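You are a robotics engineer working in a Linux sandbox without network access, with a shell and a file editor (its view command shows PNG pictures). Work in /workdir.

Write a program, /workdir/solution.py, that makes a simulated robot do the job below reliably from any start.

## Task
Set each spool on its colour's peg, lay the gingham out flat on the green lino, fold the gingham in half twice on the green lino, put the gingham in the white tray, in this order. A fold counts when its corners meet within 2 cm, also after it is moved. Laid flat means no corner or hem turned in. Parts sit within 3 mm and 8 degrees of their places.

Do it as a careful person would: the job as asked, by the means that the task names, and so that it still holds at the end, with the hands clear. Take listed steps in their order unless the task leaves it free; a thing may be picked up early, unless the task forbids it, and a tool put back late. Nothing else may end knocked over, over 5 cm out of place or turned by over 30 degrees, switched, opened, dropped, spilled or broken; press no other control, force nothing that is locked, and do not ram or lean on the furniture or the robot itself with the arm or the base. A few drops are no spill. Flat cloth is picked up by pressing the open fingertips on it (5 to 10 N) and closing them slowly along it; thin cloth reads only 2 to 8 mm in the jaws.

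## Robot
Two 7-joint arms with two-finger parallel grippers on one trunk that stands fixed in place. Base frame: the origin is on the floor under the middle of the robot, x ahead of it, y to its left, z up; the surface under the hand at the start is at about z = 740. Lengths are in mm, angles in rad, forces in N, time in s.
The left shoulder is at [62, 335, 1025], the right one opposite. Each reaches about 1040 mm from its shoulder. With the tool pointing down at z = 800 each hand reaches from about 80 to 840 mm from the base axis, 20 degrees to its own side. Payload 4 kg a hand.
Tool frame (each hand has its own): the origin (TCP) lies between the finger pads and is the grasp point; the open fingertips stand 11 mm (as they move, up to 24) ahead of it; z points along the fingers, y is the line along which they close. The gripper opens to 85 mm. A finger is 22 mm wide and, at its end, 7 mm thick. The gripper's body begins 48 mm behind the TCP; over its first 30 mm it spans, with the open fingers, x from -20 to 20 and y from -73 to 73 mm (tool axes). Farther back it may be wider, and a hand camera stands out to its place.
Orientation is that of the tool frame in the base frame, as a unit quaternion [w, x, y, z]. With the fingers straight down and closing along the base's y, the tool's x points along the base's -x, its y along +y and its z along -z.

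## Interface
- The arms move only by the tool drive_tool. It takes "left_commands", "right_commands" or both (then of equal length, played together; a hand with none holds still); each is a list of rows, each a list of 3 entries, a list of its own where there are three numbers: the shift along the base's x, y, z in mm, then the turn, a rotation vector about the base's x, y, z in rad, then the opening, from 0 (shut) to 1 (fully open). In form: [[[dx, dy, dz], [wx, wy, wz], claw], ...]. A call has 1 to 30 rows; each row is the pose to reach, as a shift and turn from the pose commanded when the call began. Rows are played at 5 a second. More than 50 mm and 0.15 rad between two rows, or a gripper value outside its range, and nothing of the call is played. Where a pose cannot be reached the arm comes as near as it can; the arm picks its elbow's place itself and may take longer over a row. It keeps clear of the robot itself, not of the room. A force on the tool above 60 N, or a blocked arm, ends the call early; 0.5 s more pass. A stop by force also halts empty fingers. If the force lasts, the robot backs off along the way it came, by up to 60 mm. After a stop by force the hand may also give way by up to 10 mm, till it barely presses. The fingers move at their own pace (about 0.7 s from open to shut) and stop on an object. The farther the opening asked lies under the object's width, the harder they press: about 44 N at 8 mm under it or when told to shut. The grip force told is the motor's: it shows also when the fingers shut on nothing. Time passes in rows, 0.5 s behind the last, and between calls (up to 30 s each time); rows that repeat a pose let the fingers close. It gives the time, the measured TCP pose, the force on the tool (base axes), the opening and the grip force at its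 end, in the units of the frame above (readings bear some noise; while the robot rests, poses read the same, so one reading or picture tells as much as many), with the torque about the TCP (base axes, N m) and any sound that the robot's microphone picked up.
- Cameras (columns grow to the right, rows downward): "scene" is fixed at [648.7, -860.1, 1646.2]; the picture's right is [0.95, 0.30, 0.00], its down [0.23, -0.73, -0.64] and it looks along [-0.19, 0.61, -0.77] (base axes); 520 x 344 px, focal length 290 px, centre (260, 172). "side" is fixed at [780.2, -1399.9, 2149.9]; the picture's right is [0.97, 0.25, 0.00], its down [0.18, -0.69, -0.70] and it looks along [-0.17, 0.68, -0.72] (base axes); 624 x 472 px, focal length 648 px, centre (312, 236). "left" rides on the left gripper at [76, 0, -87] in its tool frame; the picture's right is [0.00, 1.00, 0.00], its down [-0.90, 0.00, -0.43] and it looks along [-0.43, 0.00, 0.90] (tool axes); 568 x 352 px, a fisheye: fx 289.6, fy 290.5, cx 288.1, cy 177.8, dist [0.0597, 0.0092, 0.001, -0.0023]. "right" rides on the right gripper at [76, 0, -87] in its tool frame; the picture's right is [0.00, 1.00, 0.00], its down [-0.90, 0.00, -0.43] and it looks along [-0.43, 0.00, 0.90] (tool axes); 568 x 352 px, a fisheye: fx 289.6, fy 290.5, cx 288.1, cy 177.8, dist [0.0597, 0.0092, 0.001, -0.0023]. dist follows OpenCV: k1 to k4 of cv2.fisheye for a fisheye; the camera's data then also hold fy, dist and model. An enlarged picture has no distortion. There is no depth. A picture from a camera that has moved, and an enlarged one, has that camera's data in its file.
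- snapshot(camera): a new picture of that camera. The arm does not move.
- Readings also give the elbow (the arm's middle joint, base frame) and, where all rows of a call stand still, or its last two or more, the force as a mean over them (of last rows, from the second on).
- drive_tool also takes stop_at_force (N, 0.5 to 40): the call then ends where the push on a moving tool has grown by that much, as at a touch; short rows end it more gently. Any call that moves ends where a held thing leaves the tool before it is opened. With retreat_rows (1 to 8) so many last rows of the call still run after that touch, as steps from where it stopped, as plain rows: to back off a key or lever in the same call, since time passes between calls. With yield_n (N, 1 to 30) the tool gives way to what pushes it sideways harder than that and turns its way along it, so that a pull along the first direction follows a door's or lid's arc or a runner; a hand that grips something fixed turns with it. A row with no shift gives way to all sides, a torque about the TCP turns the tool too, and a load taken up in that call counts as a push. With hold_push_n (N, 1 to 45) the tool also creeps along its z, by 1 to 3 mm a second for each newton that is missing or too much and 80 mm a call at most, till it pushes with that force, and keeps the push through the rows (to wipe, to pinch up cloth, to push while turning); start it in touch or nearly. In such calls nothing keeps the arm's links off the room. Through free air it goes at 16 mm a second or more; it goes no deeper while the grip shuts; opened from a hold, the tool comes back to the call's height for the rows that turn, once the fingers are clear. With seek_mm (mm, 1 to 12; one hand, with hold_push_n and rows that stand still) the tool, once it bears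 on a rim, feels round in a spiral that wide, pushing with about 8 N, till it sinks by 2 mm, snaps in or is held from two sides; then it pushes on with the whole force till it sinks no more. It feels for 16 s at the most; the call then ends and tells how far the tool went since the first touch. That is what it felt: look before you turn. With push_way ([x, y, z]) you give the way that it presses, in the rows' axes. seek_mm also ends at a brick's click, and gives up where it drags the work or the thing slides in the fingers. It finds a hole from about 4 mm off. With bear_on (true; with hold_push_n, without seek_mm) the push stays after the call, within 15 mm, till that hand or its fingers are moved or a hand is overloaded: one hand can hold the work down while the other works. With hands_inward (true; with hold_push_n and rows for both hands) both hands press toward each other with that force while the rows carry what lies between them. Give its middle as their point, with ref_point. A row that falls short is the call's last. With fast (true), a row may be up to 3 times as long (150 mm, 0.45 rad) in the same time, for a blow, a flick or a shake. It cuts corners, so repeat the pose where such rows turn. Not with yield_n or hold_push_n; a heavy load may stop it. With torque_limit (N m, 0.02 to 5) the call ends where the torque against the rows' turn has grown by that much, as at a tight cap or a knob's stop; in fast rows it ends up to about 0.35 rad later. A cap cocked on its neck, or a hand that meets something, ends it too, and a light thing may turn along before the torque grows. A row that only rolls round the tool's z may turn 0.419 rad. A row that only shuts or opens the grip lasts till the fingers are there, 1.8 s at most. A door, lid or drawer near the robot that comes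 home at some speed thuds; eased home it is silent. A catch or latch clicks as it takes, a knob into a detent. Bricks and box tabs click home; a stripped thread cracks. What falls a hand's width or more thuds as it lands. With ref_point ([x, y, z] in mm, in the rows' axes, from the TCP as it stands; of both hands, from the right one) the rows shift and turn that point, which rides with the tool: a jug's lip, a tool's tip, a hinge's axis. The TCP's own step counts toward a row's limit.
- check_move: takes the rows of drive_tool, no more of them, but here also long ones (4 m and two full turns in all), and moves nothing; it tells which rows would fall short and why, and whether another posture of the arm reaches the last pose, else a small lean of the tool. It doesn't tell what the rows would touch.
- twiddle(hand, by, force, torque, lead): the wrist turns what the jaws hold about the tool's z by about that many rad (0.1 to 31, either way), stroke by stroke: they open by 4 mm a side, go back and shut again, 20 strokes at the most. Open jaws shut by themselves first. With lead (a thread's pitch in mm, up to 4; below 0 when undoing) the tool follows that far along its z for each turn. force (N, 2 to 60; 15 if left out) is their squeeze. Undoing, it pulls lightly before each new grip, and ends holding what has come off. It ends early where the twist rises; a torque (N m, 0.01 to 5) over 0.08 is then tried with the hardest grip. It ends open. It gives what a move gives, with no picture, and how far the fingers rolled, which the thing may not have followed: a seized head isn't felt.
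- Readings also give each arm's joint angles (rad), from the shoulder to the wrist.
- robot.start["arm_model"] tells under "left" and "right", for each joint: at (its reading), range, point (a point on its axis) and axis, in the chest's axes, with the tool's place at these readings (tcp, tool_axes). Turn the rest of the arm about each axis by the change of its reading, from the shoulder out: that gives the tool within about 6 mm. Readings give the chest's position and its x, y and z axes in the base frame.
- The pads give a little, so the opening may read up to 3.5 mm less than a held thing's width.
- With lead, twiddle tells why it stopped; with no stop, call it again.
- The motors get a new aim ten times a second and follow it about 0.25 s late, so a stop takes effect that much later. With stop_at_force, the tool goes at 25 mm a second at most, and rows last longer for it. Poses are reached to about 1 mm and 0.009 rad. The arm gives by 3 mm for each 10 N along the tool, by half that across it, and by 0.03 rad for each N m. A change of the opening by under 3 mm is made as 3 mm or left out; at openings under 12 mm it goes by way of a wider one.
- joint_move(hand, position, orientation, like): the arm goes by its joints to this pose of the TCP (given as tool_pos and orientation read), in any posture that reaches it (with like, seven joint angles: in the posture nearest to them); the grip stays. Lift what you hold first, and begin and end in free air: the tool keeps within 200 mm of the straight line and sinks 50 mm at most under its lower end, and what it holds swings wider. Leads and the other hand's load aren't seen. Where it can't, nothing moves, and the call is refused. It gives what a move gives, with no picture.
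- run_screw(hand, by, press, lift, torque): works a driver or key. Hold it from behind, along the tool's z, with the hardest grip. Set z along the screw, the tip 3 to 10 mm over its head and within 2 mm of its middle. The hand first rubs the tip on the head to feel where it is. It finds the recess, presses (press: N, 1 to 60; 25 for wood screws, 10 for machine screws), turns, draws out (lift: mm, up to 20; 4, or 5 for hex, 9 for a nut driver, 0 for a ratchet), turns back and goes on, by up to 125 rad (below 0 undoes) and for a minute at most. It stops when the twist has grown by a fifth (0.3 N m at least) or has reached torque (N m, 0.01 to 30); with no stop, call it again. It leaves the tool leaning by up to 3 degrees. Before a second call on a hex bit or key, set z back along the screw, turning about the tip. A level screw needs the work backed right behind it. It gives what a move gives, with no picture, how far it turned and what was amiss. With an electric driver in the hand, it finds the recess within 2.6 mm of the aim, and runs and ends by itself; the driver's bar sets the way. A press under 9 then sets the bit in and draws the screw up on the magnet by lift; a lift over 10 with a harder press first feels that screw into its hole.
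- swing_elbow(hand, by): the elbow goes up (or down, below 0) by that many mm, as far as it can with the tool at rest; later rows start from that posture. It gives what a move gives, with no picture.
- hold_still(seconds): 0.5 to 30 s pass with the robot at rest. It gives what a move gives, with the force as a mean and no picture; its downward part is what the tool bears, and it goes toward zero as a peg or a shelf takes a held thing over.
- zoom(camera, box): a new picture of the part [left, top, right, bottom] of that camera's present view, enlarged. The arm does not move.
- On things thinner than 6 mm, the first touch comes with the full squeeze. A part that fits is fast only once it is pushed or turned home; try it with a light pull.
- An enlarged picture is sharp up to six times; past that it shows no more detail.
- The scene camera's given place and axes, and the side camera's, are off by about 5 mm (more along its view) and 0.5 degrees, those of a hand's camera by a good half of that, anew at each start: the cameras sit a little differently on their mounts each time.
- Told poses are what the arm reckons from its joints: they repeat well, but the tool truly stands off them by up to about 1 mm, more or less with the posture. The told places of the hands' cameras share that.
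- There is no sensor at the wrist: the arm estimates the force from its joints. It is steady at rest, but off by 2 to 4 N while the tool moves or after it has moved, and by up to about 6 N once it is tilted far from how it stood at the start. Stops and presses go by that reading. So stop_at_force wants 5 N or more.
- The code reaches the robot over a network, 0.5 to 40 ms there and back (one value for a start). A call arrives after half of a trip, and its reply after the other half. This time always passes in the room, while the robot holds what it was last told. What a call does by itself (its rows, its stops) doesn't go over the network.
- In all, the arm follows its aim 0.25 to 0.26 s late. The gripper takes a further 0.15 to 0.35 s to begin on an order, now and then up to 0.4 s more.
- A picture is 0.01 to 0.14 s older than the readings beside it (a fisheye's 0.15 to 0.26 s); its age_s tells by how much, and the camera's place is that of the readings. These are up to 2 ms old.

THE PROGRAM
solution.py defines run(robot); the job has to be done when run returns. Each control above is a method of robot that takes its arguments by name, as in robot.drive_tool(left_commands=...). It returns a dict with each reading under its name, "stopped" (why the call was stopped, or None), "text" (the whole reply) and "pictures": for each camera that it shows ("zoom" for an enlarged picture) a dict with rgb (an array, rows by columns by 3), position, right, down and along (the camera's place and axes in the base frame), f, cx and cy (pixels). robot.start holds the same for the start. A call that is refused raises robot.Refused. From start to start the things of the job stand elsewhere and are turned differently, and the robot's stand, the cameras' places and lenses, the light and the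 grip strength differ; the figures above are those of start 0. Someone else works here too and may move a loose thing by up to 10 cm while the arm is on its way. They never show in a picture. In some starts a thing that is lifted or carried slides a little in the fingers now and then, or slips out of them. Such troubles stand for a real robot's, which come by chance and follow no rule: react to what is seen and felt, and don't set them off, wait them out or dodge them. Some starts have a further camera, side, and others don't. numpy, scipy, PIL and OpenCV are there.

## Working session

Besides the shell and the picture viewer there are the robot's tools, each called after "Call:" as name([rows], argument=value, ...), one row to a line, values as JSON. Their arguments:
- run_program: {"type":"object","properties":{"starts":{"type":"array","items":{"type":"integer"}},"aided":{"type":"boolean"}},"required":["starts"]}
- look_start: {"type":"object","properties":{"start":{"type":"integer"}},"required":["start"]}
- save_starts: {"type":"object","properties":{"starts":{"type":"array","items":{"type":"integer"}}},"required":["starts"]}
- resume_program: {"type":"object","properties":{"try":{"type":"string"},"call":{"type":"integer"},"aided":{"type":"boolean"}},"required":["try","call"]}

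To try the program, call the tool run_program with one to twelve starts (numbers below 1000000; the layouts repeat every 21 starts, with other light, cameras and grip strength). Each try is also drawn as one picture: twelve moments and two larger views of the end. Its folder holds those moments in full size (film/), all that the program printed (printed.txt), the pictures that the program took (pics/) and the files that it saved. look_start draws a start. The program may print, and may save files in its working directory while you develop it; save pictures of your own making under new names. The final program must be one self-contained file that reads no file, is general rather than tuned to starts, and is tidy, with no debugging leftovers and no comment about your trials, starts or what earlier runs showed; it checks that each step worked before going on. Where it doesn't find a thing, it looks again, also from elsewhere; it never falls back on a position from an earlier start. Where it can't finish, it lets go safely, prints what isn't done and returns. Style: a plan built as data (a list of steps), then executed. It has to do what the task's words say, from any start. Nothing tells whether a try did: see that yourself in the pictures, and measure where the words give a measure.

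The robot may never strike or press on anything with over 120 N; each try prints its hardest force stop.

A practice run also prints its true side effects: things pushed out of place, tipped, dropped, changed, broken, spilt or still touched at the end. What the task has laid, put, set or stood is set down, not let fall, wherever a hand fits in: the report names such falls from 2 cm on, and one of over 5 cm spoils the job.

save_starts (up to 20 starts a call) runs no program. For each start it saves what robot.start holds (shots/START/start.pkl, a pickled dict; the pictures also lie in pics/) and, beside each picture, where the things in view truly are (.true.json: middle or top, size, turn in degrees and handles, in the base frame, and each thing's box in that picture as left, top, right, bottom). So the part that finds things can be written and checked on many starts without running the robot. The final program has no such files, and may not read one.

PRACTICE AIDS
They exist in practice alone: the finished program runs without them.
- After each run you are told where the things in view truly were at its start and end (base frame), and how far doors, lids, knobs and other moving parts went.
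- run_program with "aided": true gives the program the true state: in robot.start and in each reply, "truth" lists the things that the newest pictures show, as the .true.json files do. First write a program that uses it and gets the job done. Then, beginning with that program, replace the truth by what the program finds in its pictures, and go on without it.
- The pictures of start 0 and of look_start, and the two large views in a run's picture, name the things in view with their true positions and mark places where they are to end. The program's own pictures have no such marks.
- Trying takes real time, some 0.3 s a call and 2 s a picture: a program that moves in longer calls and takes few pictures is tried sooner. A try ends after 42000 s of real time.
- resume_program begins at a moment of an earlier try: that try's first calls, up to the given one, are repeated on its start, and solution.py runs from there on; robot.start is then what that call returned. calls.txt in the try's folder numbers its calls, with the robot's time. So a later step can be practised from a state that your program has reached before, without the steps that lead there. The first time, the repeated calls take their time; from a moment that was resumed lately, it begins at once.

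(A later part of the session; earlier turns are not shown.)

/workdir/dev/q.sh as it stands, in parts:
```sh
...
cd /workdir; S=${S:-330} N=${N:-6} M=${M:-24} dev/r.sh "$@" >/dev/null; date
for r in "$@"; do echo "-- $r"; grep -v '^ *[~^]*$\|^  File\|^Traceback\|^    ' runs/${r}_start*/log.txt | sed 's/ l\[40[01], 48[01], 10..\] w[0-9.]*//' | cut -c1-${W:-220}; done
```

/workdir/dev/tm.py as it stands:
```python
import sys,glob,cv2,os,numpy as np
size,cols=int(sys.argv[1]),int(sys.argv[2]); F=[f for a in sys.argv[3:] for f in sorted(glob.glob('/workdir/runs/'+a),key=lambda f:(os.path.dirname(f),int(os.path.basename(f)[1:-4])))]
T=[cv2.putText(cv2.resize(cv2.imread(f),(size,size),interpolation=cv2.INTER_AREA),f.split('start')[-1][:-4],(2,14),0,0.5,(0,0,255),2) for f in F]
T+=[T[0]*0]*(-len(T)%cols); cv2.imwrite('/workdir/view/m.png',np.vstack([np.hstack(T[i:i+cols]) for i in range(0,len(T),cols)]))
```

Call:
run_program(starts=[210,211,212,213,214,216,217,218,219,220,222,228], aided=true)

```text
start 210: the program ran to its end; ended at 829 s after 467 calls; force stops 0; side effects: none; picture: runs/244_start210/film.png
truly, at the start (base frame, mm): red linen spool middle [565.0, 176.0, 769.0], turned 163.0 degrees; green linen spool middle [574.0, 238.0, 769.0], turned -177.0 degrees; blue linen spool middle [334.0, 231.0, 769.0], turned -153.0 degrees; yellow linen spool middle [383.0, 207.0, 769.0], turned -90.0 degrees; black linen spool middle [503.0, 207.0, 769.0], turned -90.0 degrees; gingham middle [723.0, 247.0, 761.0], its own corners [[741.0, 226.0, 743.0], [740.0, 115.0, 752.0], [776.0, 162.0, 754.0], [647.0, 346.0, 741.0]], 26% lying open; green lino top [540.0, -85.0, 740.0], turned -90.0 degrees; fabric tray top [432.0, -390.0, 744.0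], turned -80.0 degrees; thread stand middle [443.0, 295.0, 772.0], turned -90.0 degrees; thread board middle [443.0, 255.0, 744.0], turned -90.0 degrees; white tray middle [432.0, -390.0, 755.0], turned -80.0 degrees
truly, at the end (base frame, mm): red linen spool middle [323.0, 296.0, 787.0], turned 179.0 degrees; green linen spool middle [383.0, 297.0, 787.0], turned -102.0 degrees; blue linen spool middle [443.0, 297.0, 787.0], turned -92.0 degrees; yellow linen spool middle [502.0, 298.0, 787.0], turned -67.0 degrees; black linen spool middle [563.0, 297.0, 787.0], turned -68.0 degrees; gingham middle [436.0, -417.0, 748.0], its own corners [[487.0, -304.0, 761.0], [483.0, -307.0, 764.0], [492.0, -310.0, 764.0], [476.0, -316.0, 755.0]], 26% lying open; green lino top [540.0, -85.0, 740.0], turned -90.0 degrees; fabric tray top [438.0, -419.0, 744.0], turned -80.0 degrees; white tray middle [438.0, -419.0, 755.0], turned -80.0 degrees; thread stand middle [443.0, 297.0, 772.0], turned -90.0 degrees; wing nut middle [577.0, -620.0, 751.0], turned -10.0 degrees; thread board middle [443.0, 255.0, 744.0], turned -90.0 degrees; black collar middle [545.0, -665.0, 746.0], turned -90.0 degrees; wing nut middle [642.0, -620.0, 751.0], turned 7.0 degrees; black collar middle [610.0, -665.0, 746.0], turned -90.0 degrees; red journal middle [615.0, -745.0, 801.0], turned -180.0 degrees

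start 211: the program ran to its end; ended at 1401 s after 715 calls; force stops 0; side effects: cover fabric is still touched; picture: runs/244_start211/film.png
truly, at the start (base frame, mm): red linen spool middle [443.0, 257.0, 769.0], turned -90.0 degrees; green linen spool middle [572.0, 240.0, 769.0], turned -147.0 degrees; blue linen spool middle [291.0, 243.0, 769.0], turned -75.0 degrees; yellow linen spool middle [385.0, 226.0, 769.0], turned -132.0 degrees; black linen spool middle [503.0, 257.0, 769.0], turned -90.0 degrees; gingham middle [727.0, 241.0, 766.0], its own corners [[738.0, 214.0, 751.0], [773.0, 113.0, 759.0], [767.0, 150.0, 770.0], [643.0, 315.0, 742.0]], 17% lying open; green lino top [540.0, -35.0, 740.0], turned -90.0 degrees; fabric tray top [425.0, -282.0, 744.0], turned -101.0 degrees; thread stand middle [443.0, 345.0, 772.0], turned -90.0 degrees; thread board middle [443.0, 305.0, 744.0], turned -90.0 degrees; white tray middle [425.0, -282.0, 755.0], turned -101.0 degrees
truly, at the end (base frame, mm): red linen spool middle [323.0, 344.0, 787.0], turned -75.0 degrees; green linen spool middle [383.0, 344.0, 787.0], turned -132.0 degrees; blue linen spool middle [443.0, 345.0, 787.0], turned -61.0 degrees; yellow linen spool middle [503.0, 344.0, 787.0], turned -149.0 degrees; black linen spool middle [563.0, 344.0, 787.0], turned -74.0 degrees; gingham middle [655.0, 19.0, 746.0], its own corners [[675.0, -163.0, 743.0], [510.0, 12.0, 746.0], [739.0, 260.0, 744.0], [542.0, 52.0, 749.0]], 46% lying open; green lino top [540.0, -35.0, 740.0], turned -90.0 degrees; fabric tray top [418.0, -324.0, 744.0], turned -101.0 degrees; binding leaflet middle [932.0, 200.0, 873.0], turned -90.0 degrees; yellow painting t-shirt middle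 [716.0, -360.0, 775.0], its own corners (two of the hem, then the upper outer ends) [[797.0, -365.0, 742.0], [721.0, -383.0, 741.0], [700.0, -262.0, 741.0], [777.0, -433.0, 743.0]], the middle of its top edge [624.0, -307.0, 742.0], 17% lying open; mailer leaflet middle [932.0, -270.0, 873.0], turned -90.0 degrees; white tray middle [418.0, -324.0, 755.0], turned -101.0 degrees; thread board middle [443.0, 305.0, 744.0], turned -90.0 degrees; thread stand middle [444.0, 344.0, 772.0], turned -90.0 degrees; wing nut middle [642.0, -570.0, 751.0], turned 7.0 degrees; wing nut middle [707.0, -570.0, 751.0], turned -2.0 degrees

start 212: the program ran to its end; ended at 867 s after 492 calls; force stops 0; side effects: none; picture: runs/244_start212/film.png
truly, at the start (base frame, mm): red linen spool middle [493.0, 257.0, 769.0], turned -90.0 degrees; green linen spool middle [660.0, 212.0, 765.0], turned 92.0 degrees; blue linen spool middle [345.0, 234.0, 769.0], turned 107.0 degrees; yellow linen spool middle [433.0, 257.0, 769.0], turned -90.0 degrees; black linen spool middle [553.0, 257.0, 769.0], turned -90.0 degrees; gingham middle [795.0, 300.0, 761.0], its own corners [[812.0, 270.0, 744.0], [830.0, 175.0, 754.0], [834.0, 196.0, 776.0], [727.0, 405.0, 741.0]], 24% lying open; green lino top [590.0, -35.0, 740.0], turned -90.0 degrees; fabric tray top [474.0, -397.0, 744.0], turned -83.0 degrees; thread stand middle [493.0, 345.0, 772.0], turned -90.0 degrees; thread board middle [493.0, 305.0, 744.0], turned -90.0 degrees; white tray middle [474.0, -397.0, 755.0], turned -83.0 degrees
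truly, at the end (base frame, mm): red linen spool middle [373.0, 342.0, 787.0], turned -67.0 degrees; green linen spool middle [433.0, 343.0, 787.0], turned -24.0 degrees; blue linen spool middle [492.0, 342.0, 787.0], turned 111.0 degrees; yellow linen spool middle [553.0, 342.0, 787.0], turned -74.0 degrees; black linen spool middle [614.0, 342.0, 787.0], turned -67.0 degrees; gingham middle [474.0, -390.0, 748.0], its own corners [[530.0, -286.0, 750.0], [533.0, -288.0, 750.0], [534.0, -284.0, 745.0], [538.0, -281.0, 746.0]], 26% lying open; green lino top [590.0, -35.0, 740.0], turned -90.0 degrees; fabric tray top [474.0, -397.0, 744.0], turned -83.0 degrees; white tray middle [474.0, -397.0, 755.0], turned -83.0 degrees; thread stand middle [493.0, 342.0, 772.0], turned -90.0 degrees; thread board middle [493.0, 305.0, 744.0], turned -90.0 degrees; black collar middle [595.0, -615.0, 746.0], turned -90.0 degrees; wing nut middle [627.0, -570.0, 751.0], turned -10.0 degrees; red journal middle [665.0, -695.0, 801.0], turned -180.0 degrees; black collar middle [660.0, -615.0, 746.0], turned -90.0 degrees; wing nut middle [692.0, -570.0, 751.0], turned 7.0 degrees

start 213: the program ran to its end; ended at 666 s after 372 calls; force stops 0; side effects: none; picture: runs/244_start213/film.png
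truly, at the start (base frame, mm): red linen spool middle [467.0, 180.0, 769.0], turned -33.0 degrees; green linen spool middle [593.0, 149.0, 769.0], turned 59.0 degrees; blue linen spool middle [528.0, 172.0, 769.0], turned -179.0 degrees; yellow linen spool middle [383.0, 157.0, 769.0], turned -90.0 degrees; black linen spool middle [509.0, 128.0, 769.0], turned 93.0 degrees; gingham middle [745.0, 200.0, 761.0], its own corners [[762.0, 170.0, 744.0], [780.0, 75.0, 754.0], [784.0, 96.0, 776.0], [677.0, 305.0, 741.0]], 24% lying open; green lino top [540.0, -135.0, 740.0], turned -90.0 degrees; fabric tray top [403.0, -512.0, 744.0], turned -93.0 degrees; thread stand middle [443.0, 245.0, 772.0], turned -90.0 degrees; thread board middle [443.0, 205.0, 744.0], turned -90.0 degrees
truly, at the end (base frame, mm): red linen spool middle [325.0, 244.0, 787.0], turned 22.0 degrees; green linen spool middle [385.0, 244.0, 787.0], turned 67.0 degrees; blue linen spool middle [444.0, 244.0, 787.0], turned -89.0 degrees; yellow linen spool middle [505.0, 243.0, 787.0], turned -69.0 degrees; black linen spool middle [565.0, 244.0, 787.0], turned 121.0 degrees; gingham middle [408.0, -511.0, 748.0], its own corners [[493.0, -425.0, 752.0], [491.0, -426.0, 750.0], [496.0, -418.0, 749.0], [495.0, -420.0, 745.0]], 25% lying open; green lino top [540.0, -135.0, 740.0], turned -90.0 degrees; fabric tray top [403.0, -514.0, 744.0], turned -93.0 degrees; white tray middle [403.0, -514.0, 755.0], turned -93.0 degrees; thread stand middle [445.0, 244.0, 772.0], turned -90.0 degrees; wing nut middle [577.0, -670.0, 751.0], turned -10.0 degrees; black collar middle [545.0, -715.0, 746.0], turned -90.0 degrees; thread board middle [443.0, 205.0, 744.0], turned -90.0 degrees; yellow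 painting t-shirt middle [716.0, -460.0, 775.0], its own corners (two of the hem, then the upper outer ends) [[797.0, -464.0, 742.0], [721.0, -483.0, 741.0], [700.0, -361.0, 741.0], [777.0, -533.0, 743.0]], the middle of its top edge [625.0, -407.0, 742.0], 17% lying open; wing nut middle [642.0, -670.0, 751.0], turned 7.0 degrees

start 214: the program ran to its end; ended at 884 s after 499 calls; force stops 0; side effects: none; picture: runs/244_start214/film.png
truly, at the start (base frame, mm): red linen spool middle [379.0, 232.0, 769.0], turned 12.0 degrees; green linen spool middle [465.0, 138.0, 754.0], turned -167.0 degrees; blue linen spool middle [530.0, 192.0, 769.0], turned -165.0 degrees; yellow linen spool middle [333.0, 207.0, 769.0], turned -90.0 degrees; black linen spool middle [240.0, 157.0, 764.0], turned 125.0 degrees; gingham middle [675.0, 193.0, 767.0], its own corners [[686.0, 162.0, 742.0], [698.0, 64.0, 761.0], [712.0, 88.0, 771.0], [596.0, 295.0, 743.0]], 16% lying open; green lino top [490.0, -85.0, 740.0], turned -90.0 degrees; fabric tray top [360.0, -432.0, 744.0], turned -98.0 degrees; thread stand middle [393.0, 295.0, 772.0], turned -90.0 degrees; thread board middle [393.0, 255.0, 744.0], turned -90.0 degrees
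truly, at the end (base frame, mm): red linen spool middle [273.0, 294.0, 787.0], turned 102.0 degrees; green linen spool middle [332.0, 294.0, 787.0], turned -13.0 degrees; blue linen spool middle [393.0, 294.0, 787.0], turned -158.0 degrees; yellow linen spool middle [452.0, 294.0, 787.0], turned -112.0 degrees; black linen spool middle [512.0, 293.0, 787.0], turned -157.0 degrees; gingham middle [360.0, -432.0, 748.0], its own corners [[454.0, -350.0, 747.0], [451.0, -357.0, 749.0], [454.0, -357.0, 750.0], [450.0, -349.0, 745.0]], 25% lying open; green lino top [490.0, -85.0, 740.0], turned -90.0 degrees; fabric tray top [360.0, -432.0, 744.0], turned -98.0 degrees; white tray middle [360.0, -432.0, 755.0], turned -98.0 degrees; thread stand middle [393.0, 294.0, 772.0], turned -90.0 degrees; wing nut middle [527.0, -620.0, 751.0], turned -10.0 degrees; black collar middle [495.0, -665.0, 746.0], turned -90.0 degrees; thread board middle [393.0, 255.0, 744.0], turned -90.0 degrees; wing nut middle [592.0, -620.0, 751.0], turned 7.0 degrees; yellow painting t-shirt middle [666.0, -410.0, 775.0], its own corners (two of the hem, then the upper outer ends) [[747.0, -414.0, 742.0], [671.0, -433.0, 741.0], [650.0, -311.0, 741.0], [727.0, -483.0, 743.0]], the middle of its top edge [574.0, -357.0, 742.0], 17% lying open; black collar middle [560.0, -665.0, 746.0], turned -90.0 degrees

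start 216: the program ran to its end; ended at 676 s after 399 calls; force stops 0; side effects: none; picture: runs/244_start216/film.png
truly, at the start (base frame, mm): red linen spool middle [443.0, 207.0, 769.0], turned -90.0 degrees; green linen spool middle [596.0, 129.0, 754.0], turned 179.0 degrees; blue linen spool middle [323.0, 207.0, 769.0], turned -90.0 degrees; yellow linen spool middle [374.0, 236.0, 769.0], turned 98.0 degrees; black linen spool middle [503.0, 207.0, 769.0], turned -90.0 degrees; gingham middle [729.0, 203.0, 760.0], its own corners [[753.0, 173.0, 741.0], [737.0, 76.0, 755.0], [762.0, 111.0, 757.0], [608.0, 318.0, 742.0]], 27% lying open; green lino top [540.0, -85.0, 740.0], turned -90.0 degrees; fabric tray top [441.0, -406.0, 744.0], turned -84.0 degrees; thread stand middle [443.0, 295.0, 772.0], turned -90.0 degrees; thread board middle [443.0, 255.0, 744.0], turned -90.0 degrees; white tray middle [441.0, -406.0, 755.0], turned -84.0 degrees
truly, at the end (base frame, mm): red linen spool middle [328.0, 282.0, 787.0], turned -63.0 degrees; green linen spool middle [389.0, 285.0, 787.0], turned -20.0 degrees; blue linen spool middle [449.0, 288.0, 787.0], turned -111.0 degrees; yellow linen spool middle [509.0, 290.0, 787.0], turned -169.0 degrees; black linen spool middle [569.0, 292.0, 787.0], turned -66.0 degrees; gingham middle [443.0, -406.0, 748.0], its own corners [[509.0, -308.0, 752.0], [504.0, -304.0, 749.0], [506.0, -295.0, 746.0], [505.0, -295.0, 745.0]], 26% lying open; green lino top [540.0, -85.0, 740.0], turned -90.0 degrees; fabric tray top [441.0, -409.0, 744.0], turned -84.0 degrees; white tray middle [441.0, -409.0, 755.0], turned -84.0 degrees; thread stand middle [449.0, 287.0, 772.0], turned -88.0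 degrees; wing nut middle [577.0, -620.0, 751.0], turned -10.0 degrees; thread board middle [443.0, 255.0, 744.0], turned -90.0 degrees; black collar middle [545.0, -665.0, 746.0], turned -90.0 degrees; wing nut middle [642.0, -620.0, 751.0], turned 7.0 degrees; black collar middle [610.0, -665.0, 746.0], turned -90.0 degrees; red journal middle [615.0, -745.0, 801.0], turned -180.0 degrees

start 217: the program ran to its end; ended at 634 s after 374 calls; force stops 0; side effects: none; picture: runs/244_start217/film.png
truly, at the start (base frame, mm): red linen spool middle [436.0, 149.0, 769.0], turned -4.0 degrees; green linen spool middle [572.0, 90.0, 754.0], turned 7.0 degrees; blue linen spool middle [299.0, 155.0, 769.0], turned -113.0 degrees; yellow linen spool middle [358.0, 141.0, 769.0], turned 163.0 degrees; black linen spool middle [503.0, 157.0, 769.0], turned -90.0 degrees; gingham middle [727.0, 223.0, 763.0], its own corners [[744.0, 183.0, 750.0], [766.0, 83.0, 760.0], [809.0, 230.0, 760.0], [624.0, 319.0, 741.0]], 20% lying open; green lino top [540.0, -135.0, 740.0], turned -90.0 degrees; fabric tray top [437.0, -394.0, 744.0], turned -93.0 degrees; thread stand middle [443.0, 245.0, 772.0], turned -90.0 degrees; thread board middle [443.0, 205.0, 744.0], turned -90.0 degrees; white tray middle [437.0, -394.0, 755.0], turned -93.0 degrees; yellow painting t-shirt middle [716.0, -460.0, 775.0], its own corners (two of the hem, then the upper outer ends) [[797.0, -464.0, 742.0], [721.0, -483.0, 741.0], [700.0, -361.0, 741.0], [777.0, -533.0, 743.0]], the middle of its top edge [625.0, -407.0, 742.0], 17% lying open
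truly, at the end (base frame, mm): red linen spool middle [323.0, 245.0, 787.0], turned 11.0 degrees; green linen spool middle [383.0, 244.0, 787.0], turned -157.0 degrees; blue linen spool middle [443.0, 245.0, 787.0], turned -83.0 degrees; yellow linen spool middle [503.0, 245.0, 787.0], turned -158.0 degrees; black linen spool middle [562.0, 245.0, 787.0], turned -68.0 degrees; gingham middle [439.0, -438.0, 748.0], its own corners [[526.0, -351.0, 751.0], [529.0, -355.0, 750.0], [525.0, -351.0, 745.0], [527.0, -352.0, 747.0]], 25% lying open; green lino top [540.0, -135.0, 740.0], turned -90.0 degrees; fabric tray top [434.0, -442.0, 744.0], turned -93.0 degrees; white tray middle [434.0, -442.0, 755.0], turned -93.0 degrees; thread stand middle [443.0, 245.0, 772.0], turned -90.0 degrees; wing nut middle [577.0, -670.0, 751.0], turned -10.0 degrees; black collar middle [545.0, -715.0, 746.0], turned -90.0 degrees; thread board middle [443.0, 205.0, 744.0], turned -90.0 degrees; yellow painting t-shirt middle [716.0, -460.0, 775.0], its own corners (two of the hem, then the upper outer ends) [[797.0, -464.0, 742.0], [721.0, -483.0, 741.0], [700.0, -361.0, 741.0], [777.0, -533.0, 743.0]], the middle of its top edge [625.0, -407.0, 742.0], 17% lying open; wing nut middle [642.0, -670.0, 751.0], turned 7.0 degrees

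start 218: the program ran to its end; ended at 895 s after 531 calls; force stops 0; side effects: none; picture: runs/244_start218/film.png
truly, at the start (base frame, mm): red linen spool middle [493.0, 207.0, 769.0], turned -90.0 degrees; green linen spool middle [641.0, 231.0, 769.0], turned -14.0 degrees; blue linen spool middle [373.0, 207.0, 769.0], turned -90.0 degrees; yellow linen spool middle [433.0, 207.0, 769.0], turned -90.0 degrees; black linen spool middle [553.0, 207.0, 769.0], turned -90.0 degrees; gingham middle [778.0, 236.0, 759.0], its own corners [[781.0, 200.0, 742.0], [794.0, 109.0, 756.0], [798.0, 100.0, 763.0], [672.0, 289.0, 741.0]], 27% lying open; green lino top [590.0, -85.0, 740.0], turned -90.0 degrees; fabric tray top [476.0, -430.0, 744.0], turned -73.0 degrees; thread stand middle [493.0, 295.0, 772.0], turned -90.0 degrees; thread board middle [493.0, 255.0, 744.0], turned -90.0 degrees
truly, at the end (base frame, mm): red linen spool middle [374.0, 295.0, 787.0], turned -68.0 degrees; green linen spool middle [433.0, 296.0, 787.0], turned 29.0 degrees; blue linen spool middle [494.0, 295.0, 787.0], turned -74.0 degrees; yellow linen spool middle [553.0, 295.0, 787.0], turned -74.0 degrees; black linen spool middle [613.0, 296.0, 787.0], turned -62.0 degrees; gingham middle [474.0, -429.0, 750.0], its own corners [[524.0, -315.0, 750.0], [493.0, -328.0, 745.0], [519.0, -314.0, 745.0], [519.0, -314.0, 750.0]], 25% lying open; green lino top [590.0, -85.0, 740.0], turned -90.0 degrees; fabric tray top [476.0, -430.0, 744.0], turned -73.0 degrees; white tray middle [476.0, -430.0, 755.0], turned -73.0 degrees; thread stand middle [493.0, 295.0, 772.0], turned -90.0 degrees; thread board middle [493.0, 255.0, 744.0], turned -90.0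 degrees; wing nut middle [627.0, -620.0, 751.0], turned -10.0 degrees; black collar middle [595.0, -665.0, 746.0], turned -90.0 degrees

start 219: the program ran to its end; ended at 789 s after 440 calls; force stops 0; side effects: none; picture: runs/244_start219/film.png
truly, at the start (base frame, mm): red linen spool middle [447.0, 190.0, 769.0], turned 72.0 degrees; green linen spool middle [593.0, 197.0, 769.0], turned 20.0 degrees; blue linen spool middle [356.0, 139.0, 754.0], turned 2.0 degrees; yellow linen spool middle [374.0, 224.0, 769.0], turned -147.0 degrees; black linen spool middle [513.0, 202.0, 769.0], turned -173.0 degrees; gingham middle [730.0, 224.0, 760.0], its own corners [[737.0, 207.0, 741.0], [744.0, 97.0, 750.0], [775.0, 126.0, 746.0], [611.0, 340.0, 741.0]], 28% lying open; green lino top [540.0, -85.0, 740.0], turned -90.0 degrees; fabric tray top [415.0, -396.0, 744.0], turned -81.0 degrees; thread stand middle [443.0, 295.0, 772.0], turned -90.0 degrees; thread board middle [443.0, 255.0, 744.0], turned -90.0 degrees
truly, at the end (base frame, mm): red linen spool middle [324.0, 293.0, 787.0], turned 87.0 degrees; green linen spool middle [384.0, 294.0, 787.0], turned 6.0 degrees; blue linen spool middle [444.0, 293.0, 787.0], turned 67.0 degrees; yellow linen spool middle [503.0, 294.0, 787.0], turned -58.0 degrees; black linen spool middle [563.0, 294.0, 787.0], turned -157.0 degrees; gingham middle [417.0, -413.0, 748.0], its own corners [[468.0, -307.0, 754.0], [470.0, -305.0, 756.0], [474.0, -301.0, 745.0], [474.0, -302.0, 752.0]], 26% lying open; green lino top [540.0, -85.0, 740.0], turned -90.0 degrees; fabric tray top [418.0, -420.0, 744.0], turned -81.0 degrees; white tray middle [418.0, -420.0, 755.0], turned -81.0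 degrees; thread stand middle [443.0, 294.0, 772.0], turned -90.0 degrees; wing nut middle [577.0, -620.0, 751.0], turned -10.0 degrees; thread board middle [443.0, 255.0, 744.0], turned -90.0 degrees; black collar middle [545.0, -665.0, 746.0], turned -90.0 degrees; wing nut middle [642.0, -620.0, 751.0], turned 7.0 degrees; black collar middle [610.0, -665.0, 746.0], turned -90.0 degrees; red journal middle [615.0, -745.0, 801.0], turned -180.0 degrees

start 220: the program ran to its end; ended at 712 s after 395 calls; force stops 0; side effects: none; picture: runs/244_start220/film.png
truly, at the start (base frame, mm): red linen spool middle [477.0, 268.0, 769.0], turned 51.0 degrees; green linen spool middle [578.0, 189.0, 754.0], turned 9.0 degrees; blue linen spool middle [296.0, 190.0, 754.0], turned 176.0 degrees; yellow linen spool middle [313.0, 276.0, 769.0], turned -134.0 degrees; black linen spool middle [377.0, 278.0, 769.0], turned -43.0 degrees; gingham middle [722.0, 283.0, 765.0], its own corners [[723.0, 250.0, 741.0], [759.0, 156.0, 760.0], [760.0, 192.0, 775.0], [651.0, 353.0, 741.0]], 16% lying open; green lino top [540.0, -35.0, 740.0], turned -90.0 degrees; fabric tray top [446.0, -301.0, 744.0], turned -107.0 degrees; thread stand middle [443.0, 345.0, 772.0], turned -90.0 degrees; thread board middle [443.0, 305.0, 744.0], turned -90.0 degrees; white tray middle [446.0, -301.0, 755.0], turned -107.0 degrees
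truly, at the end (base frame, mm): red linen spool middle [323.0, 345.0, 787.0], turned 126.0 degrees; green linen spool middle [382.0, 345.0, 787.0], turned 112.0 degrees; blue linen spool middle [443.0, 345.0, 787.0], turned -68.0 degrees; yellow linen spool middle [503.0, 345.0, 787.0], turned -112.0 degrees; black linen spool middle [563.0, 344.0, 787.0], turned -132.0 degrees; gingham middle [440.0, -335.0, 748.0], its own corners [[542.0, -268.0, 752.0], [539.0, -265.0, 752.0], [543.0, -263.0, 749.0], [541.0, -264.0, 747.0]], 26% lying open; green lino top [540.0, -35.0, 740.0], turned -90.0 degrees; fabric tray top [433.0, -341.0, 744.0], turned -107.0 degrees; thread stand middle [443.0, 345.0, 772.0], turned -90.0 degrees; white tray middle [433.0, -341.0, 755.0], turned -107.0 degrees; thread board middle [443.0, 305.0, 744.0], turned -90.0 degrees; wing nut middle [577.0, -570.0, 751.0], turned -10.0 degrees; black collar middle [545.0, -615.0, 746.0], turned -90.0 degrees; red journal middle [615.0, -695.0, 801.0], turned -180.0 degrees; black collar middle [610.0, -615.0, 746.0], turned -90.0 degrees; wing nut middle [642.0, -570.0, 751.0], turned 7.0 degrees

start 222: the program ran to its end; ended at 844 s after 488 calls; force stops 0; side effects: none; picture: runs/244_start222/film.png
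truly, at the start (base frame, mm): red linen spool middle [289.0, 272.0, 769.0], turned -164.0 degrees; green linen spool middle [583.0, 262.0, 769.0], turned 124.0 degrees; blue linen spool middle [392.0, 263.0, 769.0], turned 9.0 degrees; yellow linen spool middle [326.0, 187.0, 754.0], turned 172.0 degrees; black linen spool middle [503.0, 257.0, 769.0], turned -90.0 degrees; gingham middle [745.0, 300.0, 761.0], its own corners [[762.0, 269.0, 744.0], [780.0, 175.0, 754.0], [784.0, 196.0, 776.0], [677.0, 405.0, 741.0]], 24% lying open; green lino top [540.0, -35.0, 740.0], turned -90.0 degrees; fabric tray top [441.0, -362.0, 744.0], turned -72.0 degrees; thread stand middle [443.0, 345.0, 772.0], turned -90.0 degrees; thread board middle [443.0, 305.0, 744.0], turned -90.0 degrees; white tray middle [441.0, -362.0, 755.0], turned -72.0 degrees
truly, at the end (base frame, mm): red linen spool middle [324.0, 344.0, 787.0], turned 158.0 degrees; green linen spool middle [382.0, 344.0, 787.0], turned 122.0 degrees; blue linen spool middle [443.0, 343.0, 787.0], turned 23.0 degrees; yellow linen spool middle [502.0, 343.0, 787.0], turned -24.0 degrees; black linen spool middle [563.0, 343.0, 787.0], turned -74.0 degrees; gingham middle [443.0, -384.0, 749.0], its own corners [[481.0, -268.0, 748.0], [475.0, -267.0, 748.0], [478.0, -264.0, 745.0], [452.0, -278.0, 745.0]], 25% lying open; green lino top [540.0, -35.0, 740.0], turned -90.0 degrees; fabric tray top [449.0, -385.0, 744.0], turned -72.0 degrees; white tray middle [449.0, -385.0, 755.0], turned -72.0 degrees; thread stand middle [443.0, 344.0, 772.0], turned -90.0 degrees; thread board middle [443.0, 305.0, 744.0], turned -90.0 degrees; wing nut middle [577.0, -570.0, 751.0], turned -10.0 degrees; black collar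 middle [545.0, -615.0, 746.0], turned -90.0 degrees; red journal middle [615.0, -695.0, 801.0], turned -180.0 degrees; black collar middle [610.0, -615.0, 746.0], turned -90.0 degrees; wing nut middle [642.0, -570.0, 751.0], turned 7.0 degrees

start 228: the program ran to its end; ended at 686 s after 382 calls; force stops 0; side effects: none; picture: runs/244_start228/film.png
truly, at the start (base frame, mm): red linen spool middle [397.0, 169.0, 769.0], turned 22.0 degrees; green linen spool middle [566.0, 160.0, 761.0], turned -68.0 degrees; blue linen spool middle [245.0, 150.0, 769.0], turned 123.0 degrees; yellow linen spool middle [333.0, 157.0, 769.0], turned -90.0 degrees; black linen spool middle [502.0, 175.0, 769.0], turned 176.0 degrees; gingham middle [695.0, 200.0, 761.0], its own corners [[712.0, 169.0, 744.0], [730.0, 75.0, 754.0], [734.0, 96.0, 776.0], [627.0, 305.0, 741.0]], 24% lying open; green lino top [490.0, -135.0, 740.0], turned -90.0 degrees; fabric tray top [385.0, -453.0, 744.0], turned -99.0 degrees; thread stand middle [393.0, 245.0, 772.0], turned -90.0 degrees; thread board middle [393.0, 205.0, 744.0], turned -90.0 degrees
truly, at the end (base frame, mm): red linen spool middle [263.0, 240.0, 787.0], turned 113.0 degrees; green linen spool middle [324.0, 239.0, 787.0], turned -69.0 degrees; blue linen spool middle [384.0, 239.0, 787.0], turned 167.0 degrees; yellow linen spool middle [444.0, 238.0, 787.0], turned -67.0 degrees; black linen spool middle [504.0, 238.0, 787.0], turned -168.0 degrees; gingham middle [392.0, -447.0, 748.0], its own corners [[491.0, -367.0, 746.0], [487.0, -374.0, 746.0], [486.0, -372.0, 745.0], [496.0, -379.0, 750.0]], 26% lying open; green lino top [490.0, -135.0, 740.0], turned -90.0 degrees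; fabric tray top [385.0, -453.0, 744.0], turned -99.0 degrees; white tray middle [385.0, -453.0, 755.0], turned -99.0 degrees; wing nut middle [527.0, -670.0, 751.0], turned -10.0 degrees; thread stand middle [384.0, 239.0, 772.0], turned -90.0 degrees; yellow painting t-shirt middle [666.0, -460.0, 775.0], its own corners (two of the hem, then the upper outer ends) [[747.0, -465.0, 742.0], [671.0, -483.0, 741.0], [650.0, -362.0, 741.0], [727.0, -533.0, 743.0]], the middle of its top edge [574.0, -407.0, 742.0], 17% lying open; black collar middle [495.0, -715.0, 746.0], turned -90.0 degrees; wing nut middle [592.0, -670.0, 751.0], turned 7.0 degrees; thread board middle [393.0, 205.0, 744.0], turned -90.0 degrees; black collar middle [560.0, -715.0, 746.0], turned -90.0 degrees
```

```bash
cd /workdir; python3 dev/sq.py runs/244_* 2>&1 | grep -v "laid \[\|pinched K" | cut -c1-200 | paste -sd' ' | sed 's/== runs.244_start/\n/g; s/  */ /g'; for s in 218 222; do echo == $s; grep "EAR\|sheet\|FOLD\|ear left\|smoothed\|could not\|looking again" runs/244_start$s/log.txt | sed 's/ [lr]\[[^]]*\] w[0-9.]*//g' | cut -c1-190 | tail -22; done
```

```text
210 strip T+-B+ [16 8 5] T- -B- [2 2 3] 417 turn 0 T+(15,5,z13) T-(15,-1,z15) B-(22,-4,z15) 452 turn 22 T+(15,7,z21) T-(10,6,z24) B-(17,-1,z24) 
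211 
212 strip T+-B+ [-5 3 0] T- -B- [-3 2 -2] 441 turn -2 T+(-6,0,z1) T-(-6,-12,z6) B-(-12,-8,z8) 476 turn 12 T+(-5,-2,z5) T-(-6,-6,z10) B-(-9,-3,z10) 
213 strip T+-B+ [2 2 4] T- -B- [3 4 1] 322 turn 0 T+(2,2,z5) T-(-2,-9,z5) B-(2,-9,z8) 357 turn -1 T+(1,2,z9) T-(-4,-6,z10) B-(-2,-5,z12) 
214 strip T+-B+ [ 5 -1 3] T- -B- [5 5 2] 449 turn 2 T+(5,1,z4) T-(2,-15,z4) B-(10,-12,z5) 484 turn -2 T+(4,-1,z7) T-(1,-8,z9) B-(4,-8,z10) 
216 strip T+-B+ [ 3 -3 1] T- -B- [1 3 4] 349 turn 0 T+(2,-3,z2) T-(-3,-14,z5) B-(3,-15,z11) 384 turn 12 T+(1,0,z6) T-(-3,-9,z9) B-(1,-14,z12) 
217 strip T+-B+ [ 1 -3 3] T- -B- [4 2 3] 325 turn -4 T+(2,-2,z2) T-(5,-3,z7) B-(10,-6,z5) 359 turn -2 T+(2,-1,z7) T-(1,0,z11) B-(4,-4,z10) 
218 strip T+-B+ [5 2 2] T- -B- [2 4 0] 481 turn -2 T+(4,1,z3) T-(3,-1,z8) B-(8,-3,z8) 516 turn 26 T+(30,1,z5) T-(30,1,z10) B-(34,-2,z10) 
219 strip T+-B+ [-3 -7 9] T- -B- [6 5 7] 390 turn -4 T+(-2,-4,z9) T-(-5,-12,z13) B-(0,-12,z14) 425 turn 15 T+(0,-1,z12) T-(-7,-4,z14) B-(-5,-3,z16) 
220 strip T+-B+ [3 3 2] T- -B- [2 7 1] 344 turn 1 T+(2,3,z5) T-(-2,-3,z8) B-(5,-4,z9) 379 turn -12 T+(2,1,z9) T-(-2,-1,z12) B-(2,-4,z12) 
222 strip T+-B+ [1 3 1] T- -B- [-2 3 3] 437 turn 4 T+(0,3,z3) T-(-1,-3,z4) B-(7,-4,z4) 472 turn 27 T+(30,0,z5) T-(25,-1,z8) B-(30,-5,z8) 
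228 strip T+-B+ [ 2 -6 2] T- -B- [ 5 -1 1] 333 turn 1 T+(2,-5,z2) T-(-2,1,z3) B-(13,-10,z7) 367 turn -6 T+(1,-2,z6) T-(4,6,z6) B-(11,-6,z10)
== 218
[312 t505] EAR [344. 132.] slant 0.2 cut 23.1 turn 1 true [16. 16.] z1.0
[318 t517] EAR [344. 132.] slant -0.71 cut 23.7 turn 1 true [16. 16.] z1.0
[321 t521] EAR [724. 123.] slant 0.23 cut 2.4 turn 44 true [-8.  4.] z1.0
  sheet [379.4 355.9 378.9 358.8] 9.7 1.044
[343 t560] smoothed [[319, -245, 741], [302, 112, 741], [671, 132, 741], [679, -211, 741]] 1.0
  sheet [383.7 356.5 366.1 359.4] 11.6 1.033
[352 t575] EAR [ 318. -245.] slant 0.11 cut 2.1 turn 0 true [ 1. -0.] z1.0
[357 t584] EAR [ 696. -222.] slant 0.2 cut 12.1 turn 6 true [12. 16.] z1.0
[367 t600] ear left [[319, -245, 741], [302, 112, 741], [671, 132, 741], [676, -210, 741]] 1.0
[370 t603] EAR [ 691. -222.] slant 0.21 cut 11.0 turn 13 true [13. 15.] z1.0
[374 t611] EAR [309. 114.] slant 0.21 cut 4.7 turn 38 true [ 2. -8.] z1.0
  sheet [380.2 357.  367.3 360. ] 12.2 1.031
[399 t655] smoothed [[345, -227, 741], [332, 128, 743], [701, 144, 741], [714, -208, 741]] 0.99
  sheet [375.2 356.3 374.9 359.9] 4.4 1.035
[408 t671] EAR [ 345. -229.] slant 0.13 cut 3.4 turn 0 true [-0.  2.] z1.0
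[411 t675] EAR [ 717. -209.] slant 0.2 cut 4.3 turn 0 true [2. 3.] z1.0
[415 t682] EAR [331. 131.] slant 0.21 cut 2.7 turn 0 true [3. 1.] z3.0
[421 t696] EAR [702. 148.] slant 0.21 cut 2.9 turn 0 true [2. 4.] z1.0
  sheet [375.  356.7 375.2 360.1] 4.7 1.037
[447 t736] FOLD u [4.7 4.3] v [-0.5  4. ] flaw 7.1 miss [4, 6, 354, 356, 358, 360] [[540, -236, 741], [549, 122, 741], [554, 124, 743], [542, -232, 741]] 0.5
[481 t807] FOLD u [8.  7.6] v [4.9 3.9] flaw 7.0 miss [5, 5, 5, 8, 8, 11] [[553, 47, 748], [545, 50, 741], [549, 51, 743], [548, 49, 748]] 0.26
[516 t873] FOLD u [-0.7  7.2] v [ 4.1 -2.3] flaw 13.6 miss [5, 5, 7, 30, 30, 34] [[524, -315, 750], [493, -328, 745], [519, -314, 745], [519, -314, 750]] 0.25
== 222
  sheet [166.4 177.8 234.4 223.5] 39.8 0.275
  sheet [ 69.  335.6 328.8 477.7] 74.4 0.4
gingham: the fingers missed the cloth; looking again
  sheet [ 41.5 330.4 320.4 459.5] 48.2 0.398
  sheet [171.8 363.9 280.5 341.7] 16.1 0.59
[314 t545] smoothed [[376, -158, 741], [686, -193, 741], [693, 180, 741], [340, 172, 746]] 0.95
  sheet [337.1 377.8 359.3 370. ] 15.2 1.001
[323 t560] EAR [ 354. -192.] slant 0.18 cut 15.9 turn 1 true [22. 34.] z1.0
[333 t574] ear left [[336, -169, 741], [671, -211, 741], [672, 158, 741], [323, 151, 745]] 0.96
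[336 t577] EAR [ 350. -195.] slant 0.17 cut -2.9 turn 0 true [-14.  26.] z1.0
  sheet [351.1 376.  353.1 371.1] 22.7 1.01
[358 t613] smoothed [[324, -190, 741], [675, -188, 741], [676, 186, 741], [325, 180, 746]] 1.0
  sheet [358.  376.2 354.8 378.8] 5.1 1.037
[367 t628] EAR [ 322. -193.] slant 0.15 cut 2.8 turn 0 true [2. 3.] z1.0
[370 t632] EAR [ 677. -188.] slant 0.2 cut 1.7 turn 0 true [-0.  2.] z1.0
[374 t640] EAR [326. 181.] slant 0.16 cut 2.4 turn 0 true [ 1. -1.] z6.0
[377 t644] EAR [678. 186.] slant 0.21 cut 2.7 turn 0 true [2. 0.] z1.0
  sheet [357.9 375.9 354.9 378.5] 5.5 1.036
[403 t686] FOLD u [2.9 5. ] v [1.7 6.3] flaw 6.3 miss [3, 3, 373, 376, 376, 379] [[518, -190, 746], [519, -187, 747], [522, 189, 742], [521, 186, 741]] 0.51
[437 t755] FOLD u [8.3 7.7] v [3.7 3.8] flaw 7.0 miss [4, 4, 6, 8, 8, 9] [[529, 110, 744], [521, 110, 744], [522, 116, 743], [522, 113, 741]] 0.26
[472 t820] FOLD u [0.5 3.9] v [ 6.3 -5.3] flaw 17.8 miss [5, 6, 6, 26, 30, 31] [[481, -268, 748], [475, -267, 748], [478, -264, 745], [452, -278, 745]] 0.25
```

```bash
cd /workdir; for s in 218 222 210 212; do echo == $s; grep "place \|tray \[" runs/244_start$s/log.txt | head -3 | cut -c1-75|tail -2; grep -A12 "== put the" runs/244_start$s/log.txt | grep "\[\[" | cut -c1-190 ; done; python3 dev/tm.py 330 4 '244_start218/t481.jpg' '244_start218/t516.jpg' '244_start222/t437.jpg' '244_start222/t472.jpg' '244_start210/t417.jpg' '244_start210/t452.jpg' '244_start218/t519.jpg' '244_start222/t475.jpg'
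```

```text
== 218
[168 t236] tray [ 476.2 -427. ] -73.22119181088999 {'name': 'white tray', '
[183 t258] place [510. -47.] (np.float64(-269.0), np.float64(173.0)) 0 780.
[491 t828] fold taken 20 [4, 5, 7, 7, 9, 11] l[367, -99, 783] w5.3 [[551, 45, 749], [544, 48, 741], [549, 49, 743], [547, 47, 749]] 0.24
[492 t830] K seen [5, 6, 7, 8, 9, 11] l[388, -94, 827] w5.3 [[541, 45, 749], [533, 47, 741], [538, 49, 743], [536, 47, 749]] 0.23
[498 t840] pinched K l[388, -95, 826] w5.3 r[452, -118, 789] w4.1 [[541, 45, 749], [534, 47, 741], [538, 49, 743], [536, 47, 748]] 0.23
[502 t845] hem held [4, 5, 5, 7, 8, 11] l[345, -91, 896] w24.5 r[452, -119, 788] w4.1 [[541, 46, 749], [534, 47, 741], [538, 49, 743], [537, 47, 748]] 0.23
[505 t859] hem landed [5, 5, 6, 30, 30, 34] r[496, -493, 779] w4.1 [[524, -315, 749], [493, -328, 745], [519, -314, 745], [519, -314, 750]] 0.23
[516 t873] FOLD u [-0.7  7.2] v [ 4.1 -2.3] flaw 13.6 miss [5, 5, 7, 30, 30, 34] [[524, -315, 750], [493, -328, 745], [519, -314, 745], [519, -314, 750]] 0.25
[519 t876] CLOSE [[524, -315, 750], [493, -328, 745], [519, -314, 745], [519, -314, 750]] 0.25
== 222
[183 t276] place [510.  -1.] (np.float64(-223.0), np.float64(221.0)) 0 780.
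[183 t276] tray [ 446.9 -384.2] -71.72268680824016 {'name': 'white tray', '
[447 t776] fold taken 20 [4, 4, 6, 6, 7, 8] l[370, -65, 783] w6.4 [[527, 109, 744], [521, 110, 744], [523, 116, 743], [522, 113, 741]] 0.25
[448 t777] K seen [4, 6, 7, 7, 8, 9] l[390, -59, 827] w6.0 [[522, 107, 745], [515, 109, 745], [518, 115, 743], [518, 112, 741]] 0.24
[454 t787] pinched K l[390, -59, 827] w6.0 r[451, -76, 788] w3.6 [[521, 107, 745], [515, 108, 745], [518, 114, 743], [517, 111, 741]] 0.24
[458 t791] hem held [4, 5, 7, 7, 8, 8] l[347, -62, 897] w24.4 r[451, -76, 787] w3.6 [[522, 107, 745], [515, 108, 745], [518, 114, 743], [517, 111, 741]] 0.24
[461 t806] hem landed [5, 5, 5, 26, 29, 31] r[469, -454, 778] w4.0 [[480, -266, 748], [475, -266, 748], [477, -263, 745], [451, -276, 745]] 0.23
[472 t820] FOLD u [0.5 3.9] v [ 6.3 -5.3] flaw 17.8 miss [5, 6, 6, 26, 30, 31] [[481, -268, 748], [475, -267, 748], [478, -264, 745], [452, -278, 745]] 0.25
[475 t823] CLOSE [[481, -268, 748], [475, -267, 748], [478, -264, 745], [452, -278, 745]] 0.25
== 210
[169 t263] place [510. -47.] (np.float64(-269.0), np.float64(175.0)) 0 780.
[169 t263] tray [ 440.6 -417.3] -79.43908990919051 {'name': 'white tray', '
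[427 t764] fold taken 20 [7, 7, 9, 11, 16, 17] l[370, -101, 784] w5.6 [[543, 53, 755], [538, 48, 755], [544, 44, 755], [528, 49, 750]] 0.25
[428 t765] K seen [6, 7, 9, 11, 15, 17] l[392, -95, 827] w5.6 [[535, 54, 755], [531, 49, 755], [537, 45, 755], [521, 49, 751]] 0.23
[434 t776] pinched K l[391, -95, 826] w5.6 r[455, -117, 788] w4.1 [[534, 55, 755], [530, 49, 755], [536, 46, 755], [520, 49, 750]] 0.23
[438 t780] hem held [6, 7, 9, 11, 16, 17] l[346, -96, 897] w24.5 r[455, -117, 788] w3.6 [[534, 55, 755], [530, 50, 755], [536, 46, 755], [520, 49, 750]] 0.23
[441 t794] hem landed [6, 6, 7, 15, 17, 18] r[453, -485, 778] w4.1 [[487, -304, 761], [483, -307, 764], [490, -308, 764], [476, -316, 755]] 0.23
[452 t808] FOLD u [2.4 5.6] v [1.6 2.9] flaw 7.0 miss [6, 8, 9, 15, 17, 19] [[487, -304, 761], [483, -307, 764], [492, -310, 764], [476, -316, 755]] 0.26
[455 t811] CLOSE [[487, -304, 761], [483, -307, 764], [492, -310, 764], [476, -316, 755]] 0.26
== 212
[209 t326] tray [ 474.5 -396.7] -83.07692307692308 {'name': 'white tray', '
[224 t348] place [510.  -9.] (np.float64(-255.0), np.float64(221.0)) 0 780.
[451 t796] fold taken 20 [6, 7, 13, 14, 14, 16] l[359, -57, 782] w3.2 [[524, 101, 749], [530, 97, 747], [530, 110, 741], [536, 109, 742]] 0.25
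[452 t798] K seen [6, 7, 13, 13, 14, 16] l[379, -50, 827] w3.2 [[518, 99, 749], [524, 96, 747], [523, 108, 741], [529, 108, 742]] 0.23
[458 t811] pinched K l[379, -50, 827] w3.2 r[439, -74, 788] w6.8 [[517, 96, 749], [523, 92, 747], [523, 105, 741], [529, 104, 742]] 0.23
[462 t815] hem held [6, 7, 13, 14, 14, 16] l[336, -50, 896] w24.0 r[439, -74, 787] w6.5 [[517, 96, 749], [523, 92, 747], [523, 105, 741], [529, 104, 742]] 0.24
[465 t828] hem landed [4, 5, 6, 7, 9, 10] r[483, -468, 778] w5.9 [[530, -285, 750], [533, -287, 750], [534, -283, 745], [538, -281, 746]] 0.24
[476 t842] FOLD u [3.5 7.7] v [4.7 5. ] flaw 6.6 miss [4, 5, 6, 7, 9, 10] [[530, -286, 750], [533, -288, 750], [534, -284, 745], [538, -281, 746]] 0.26
[479 t845] CLOSE [[530, -286, 750], [533, -288, 750], [534, -284, 745], [538, -281, 746]] 0.26
```

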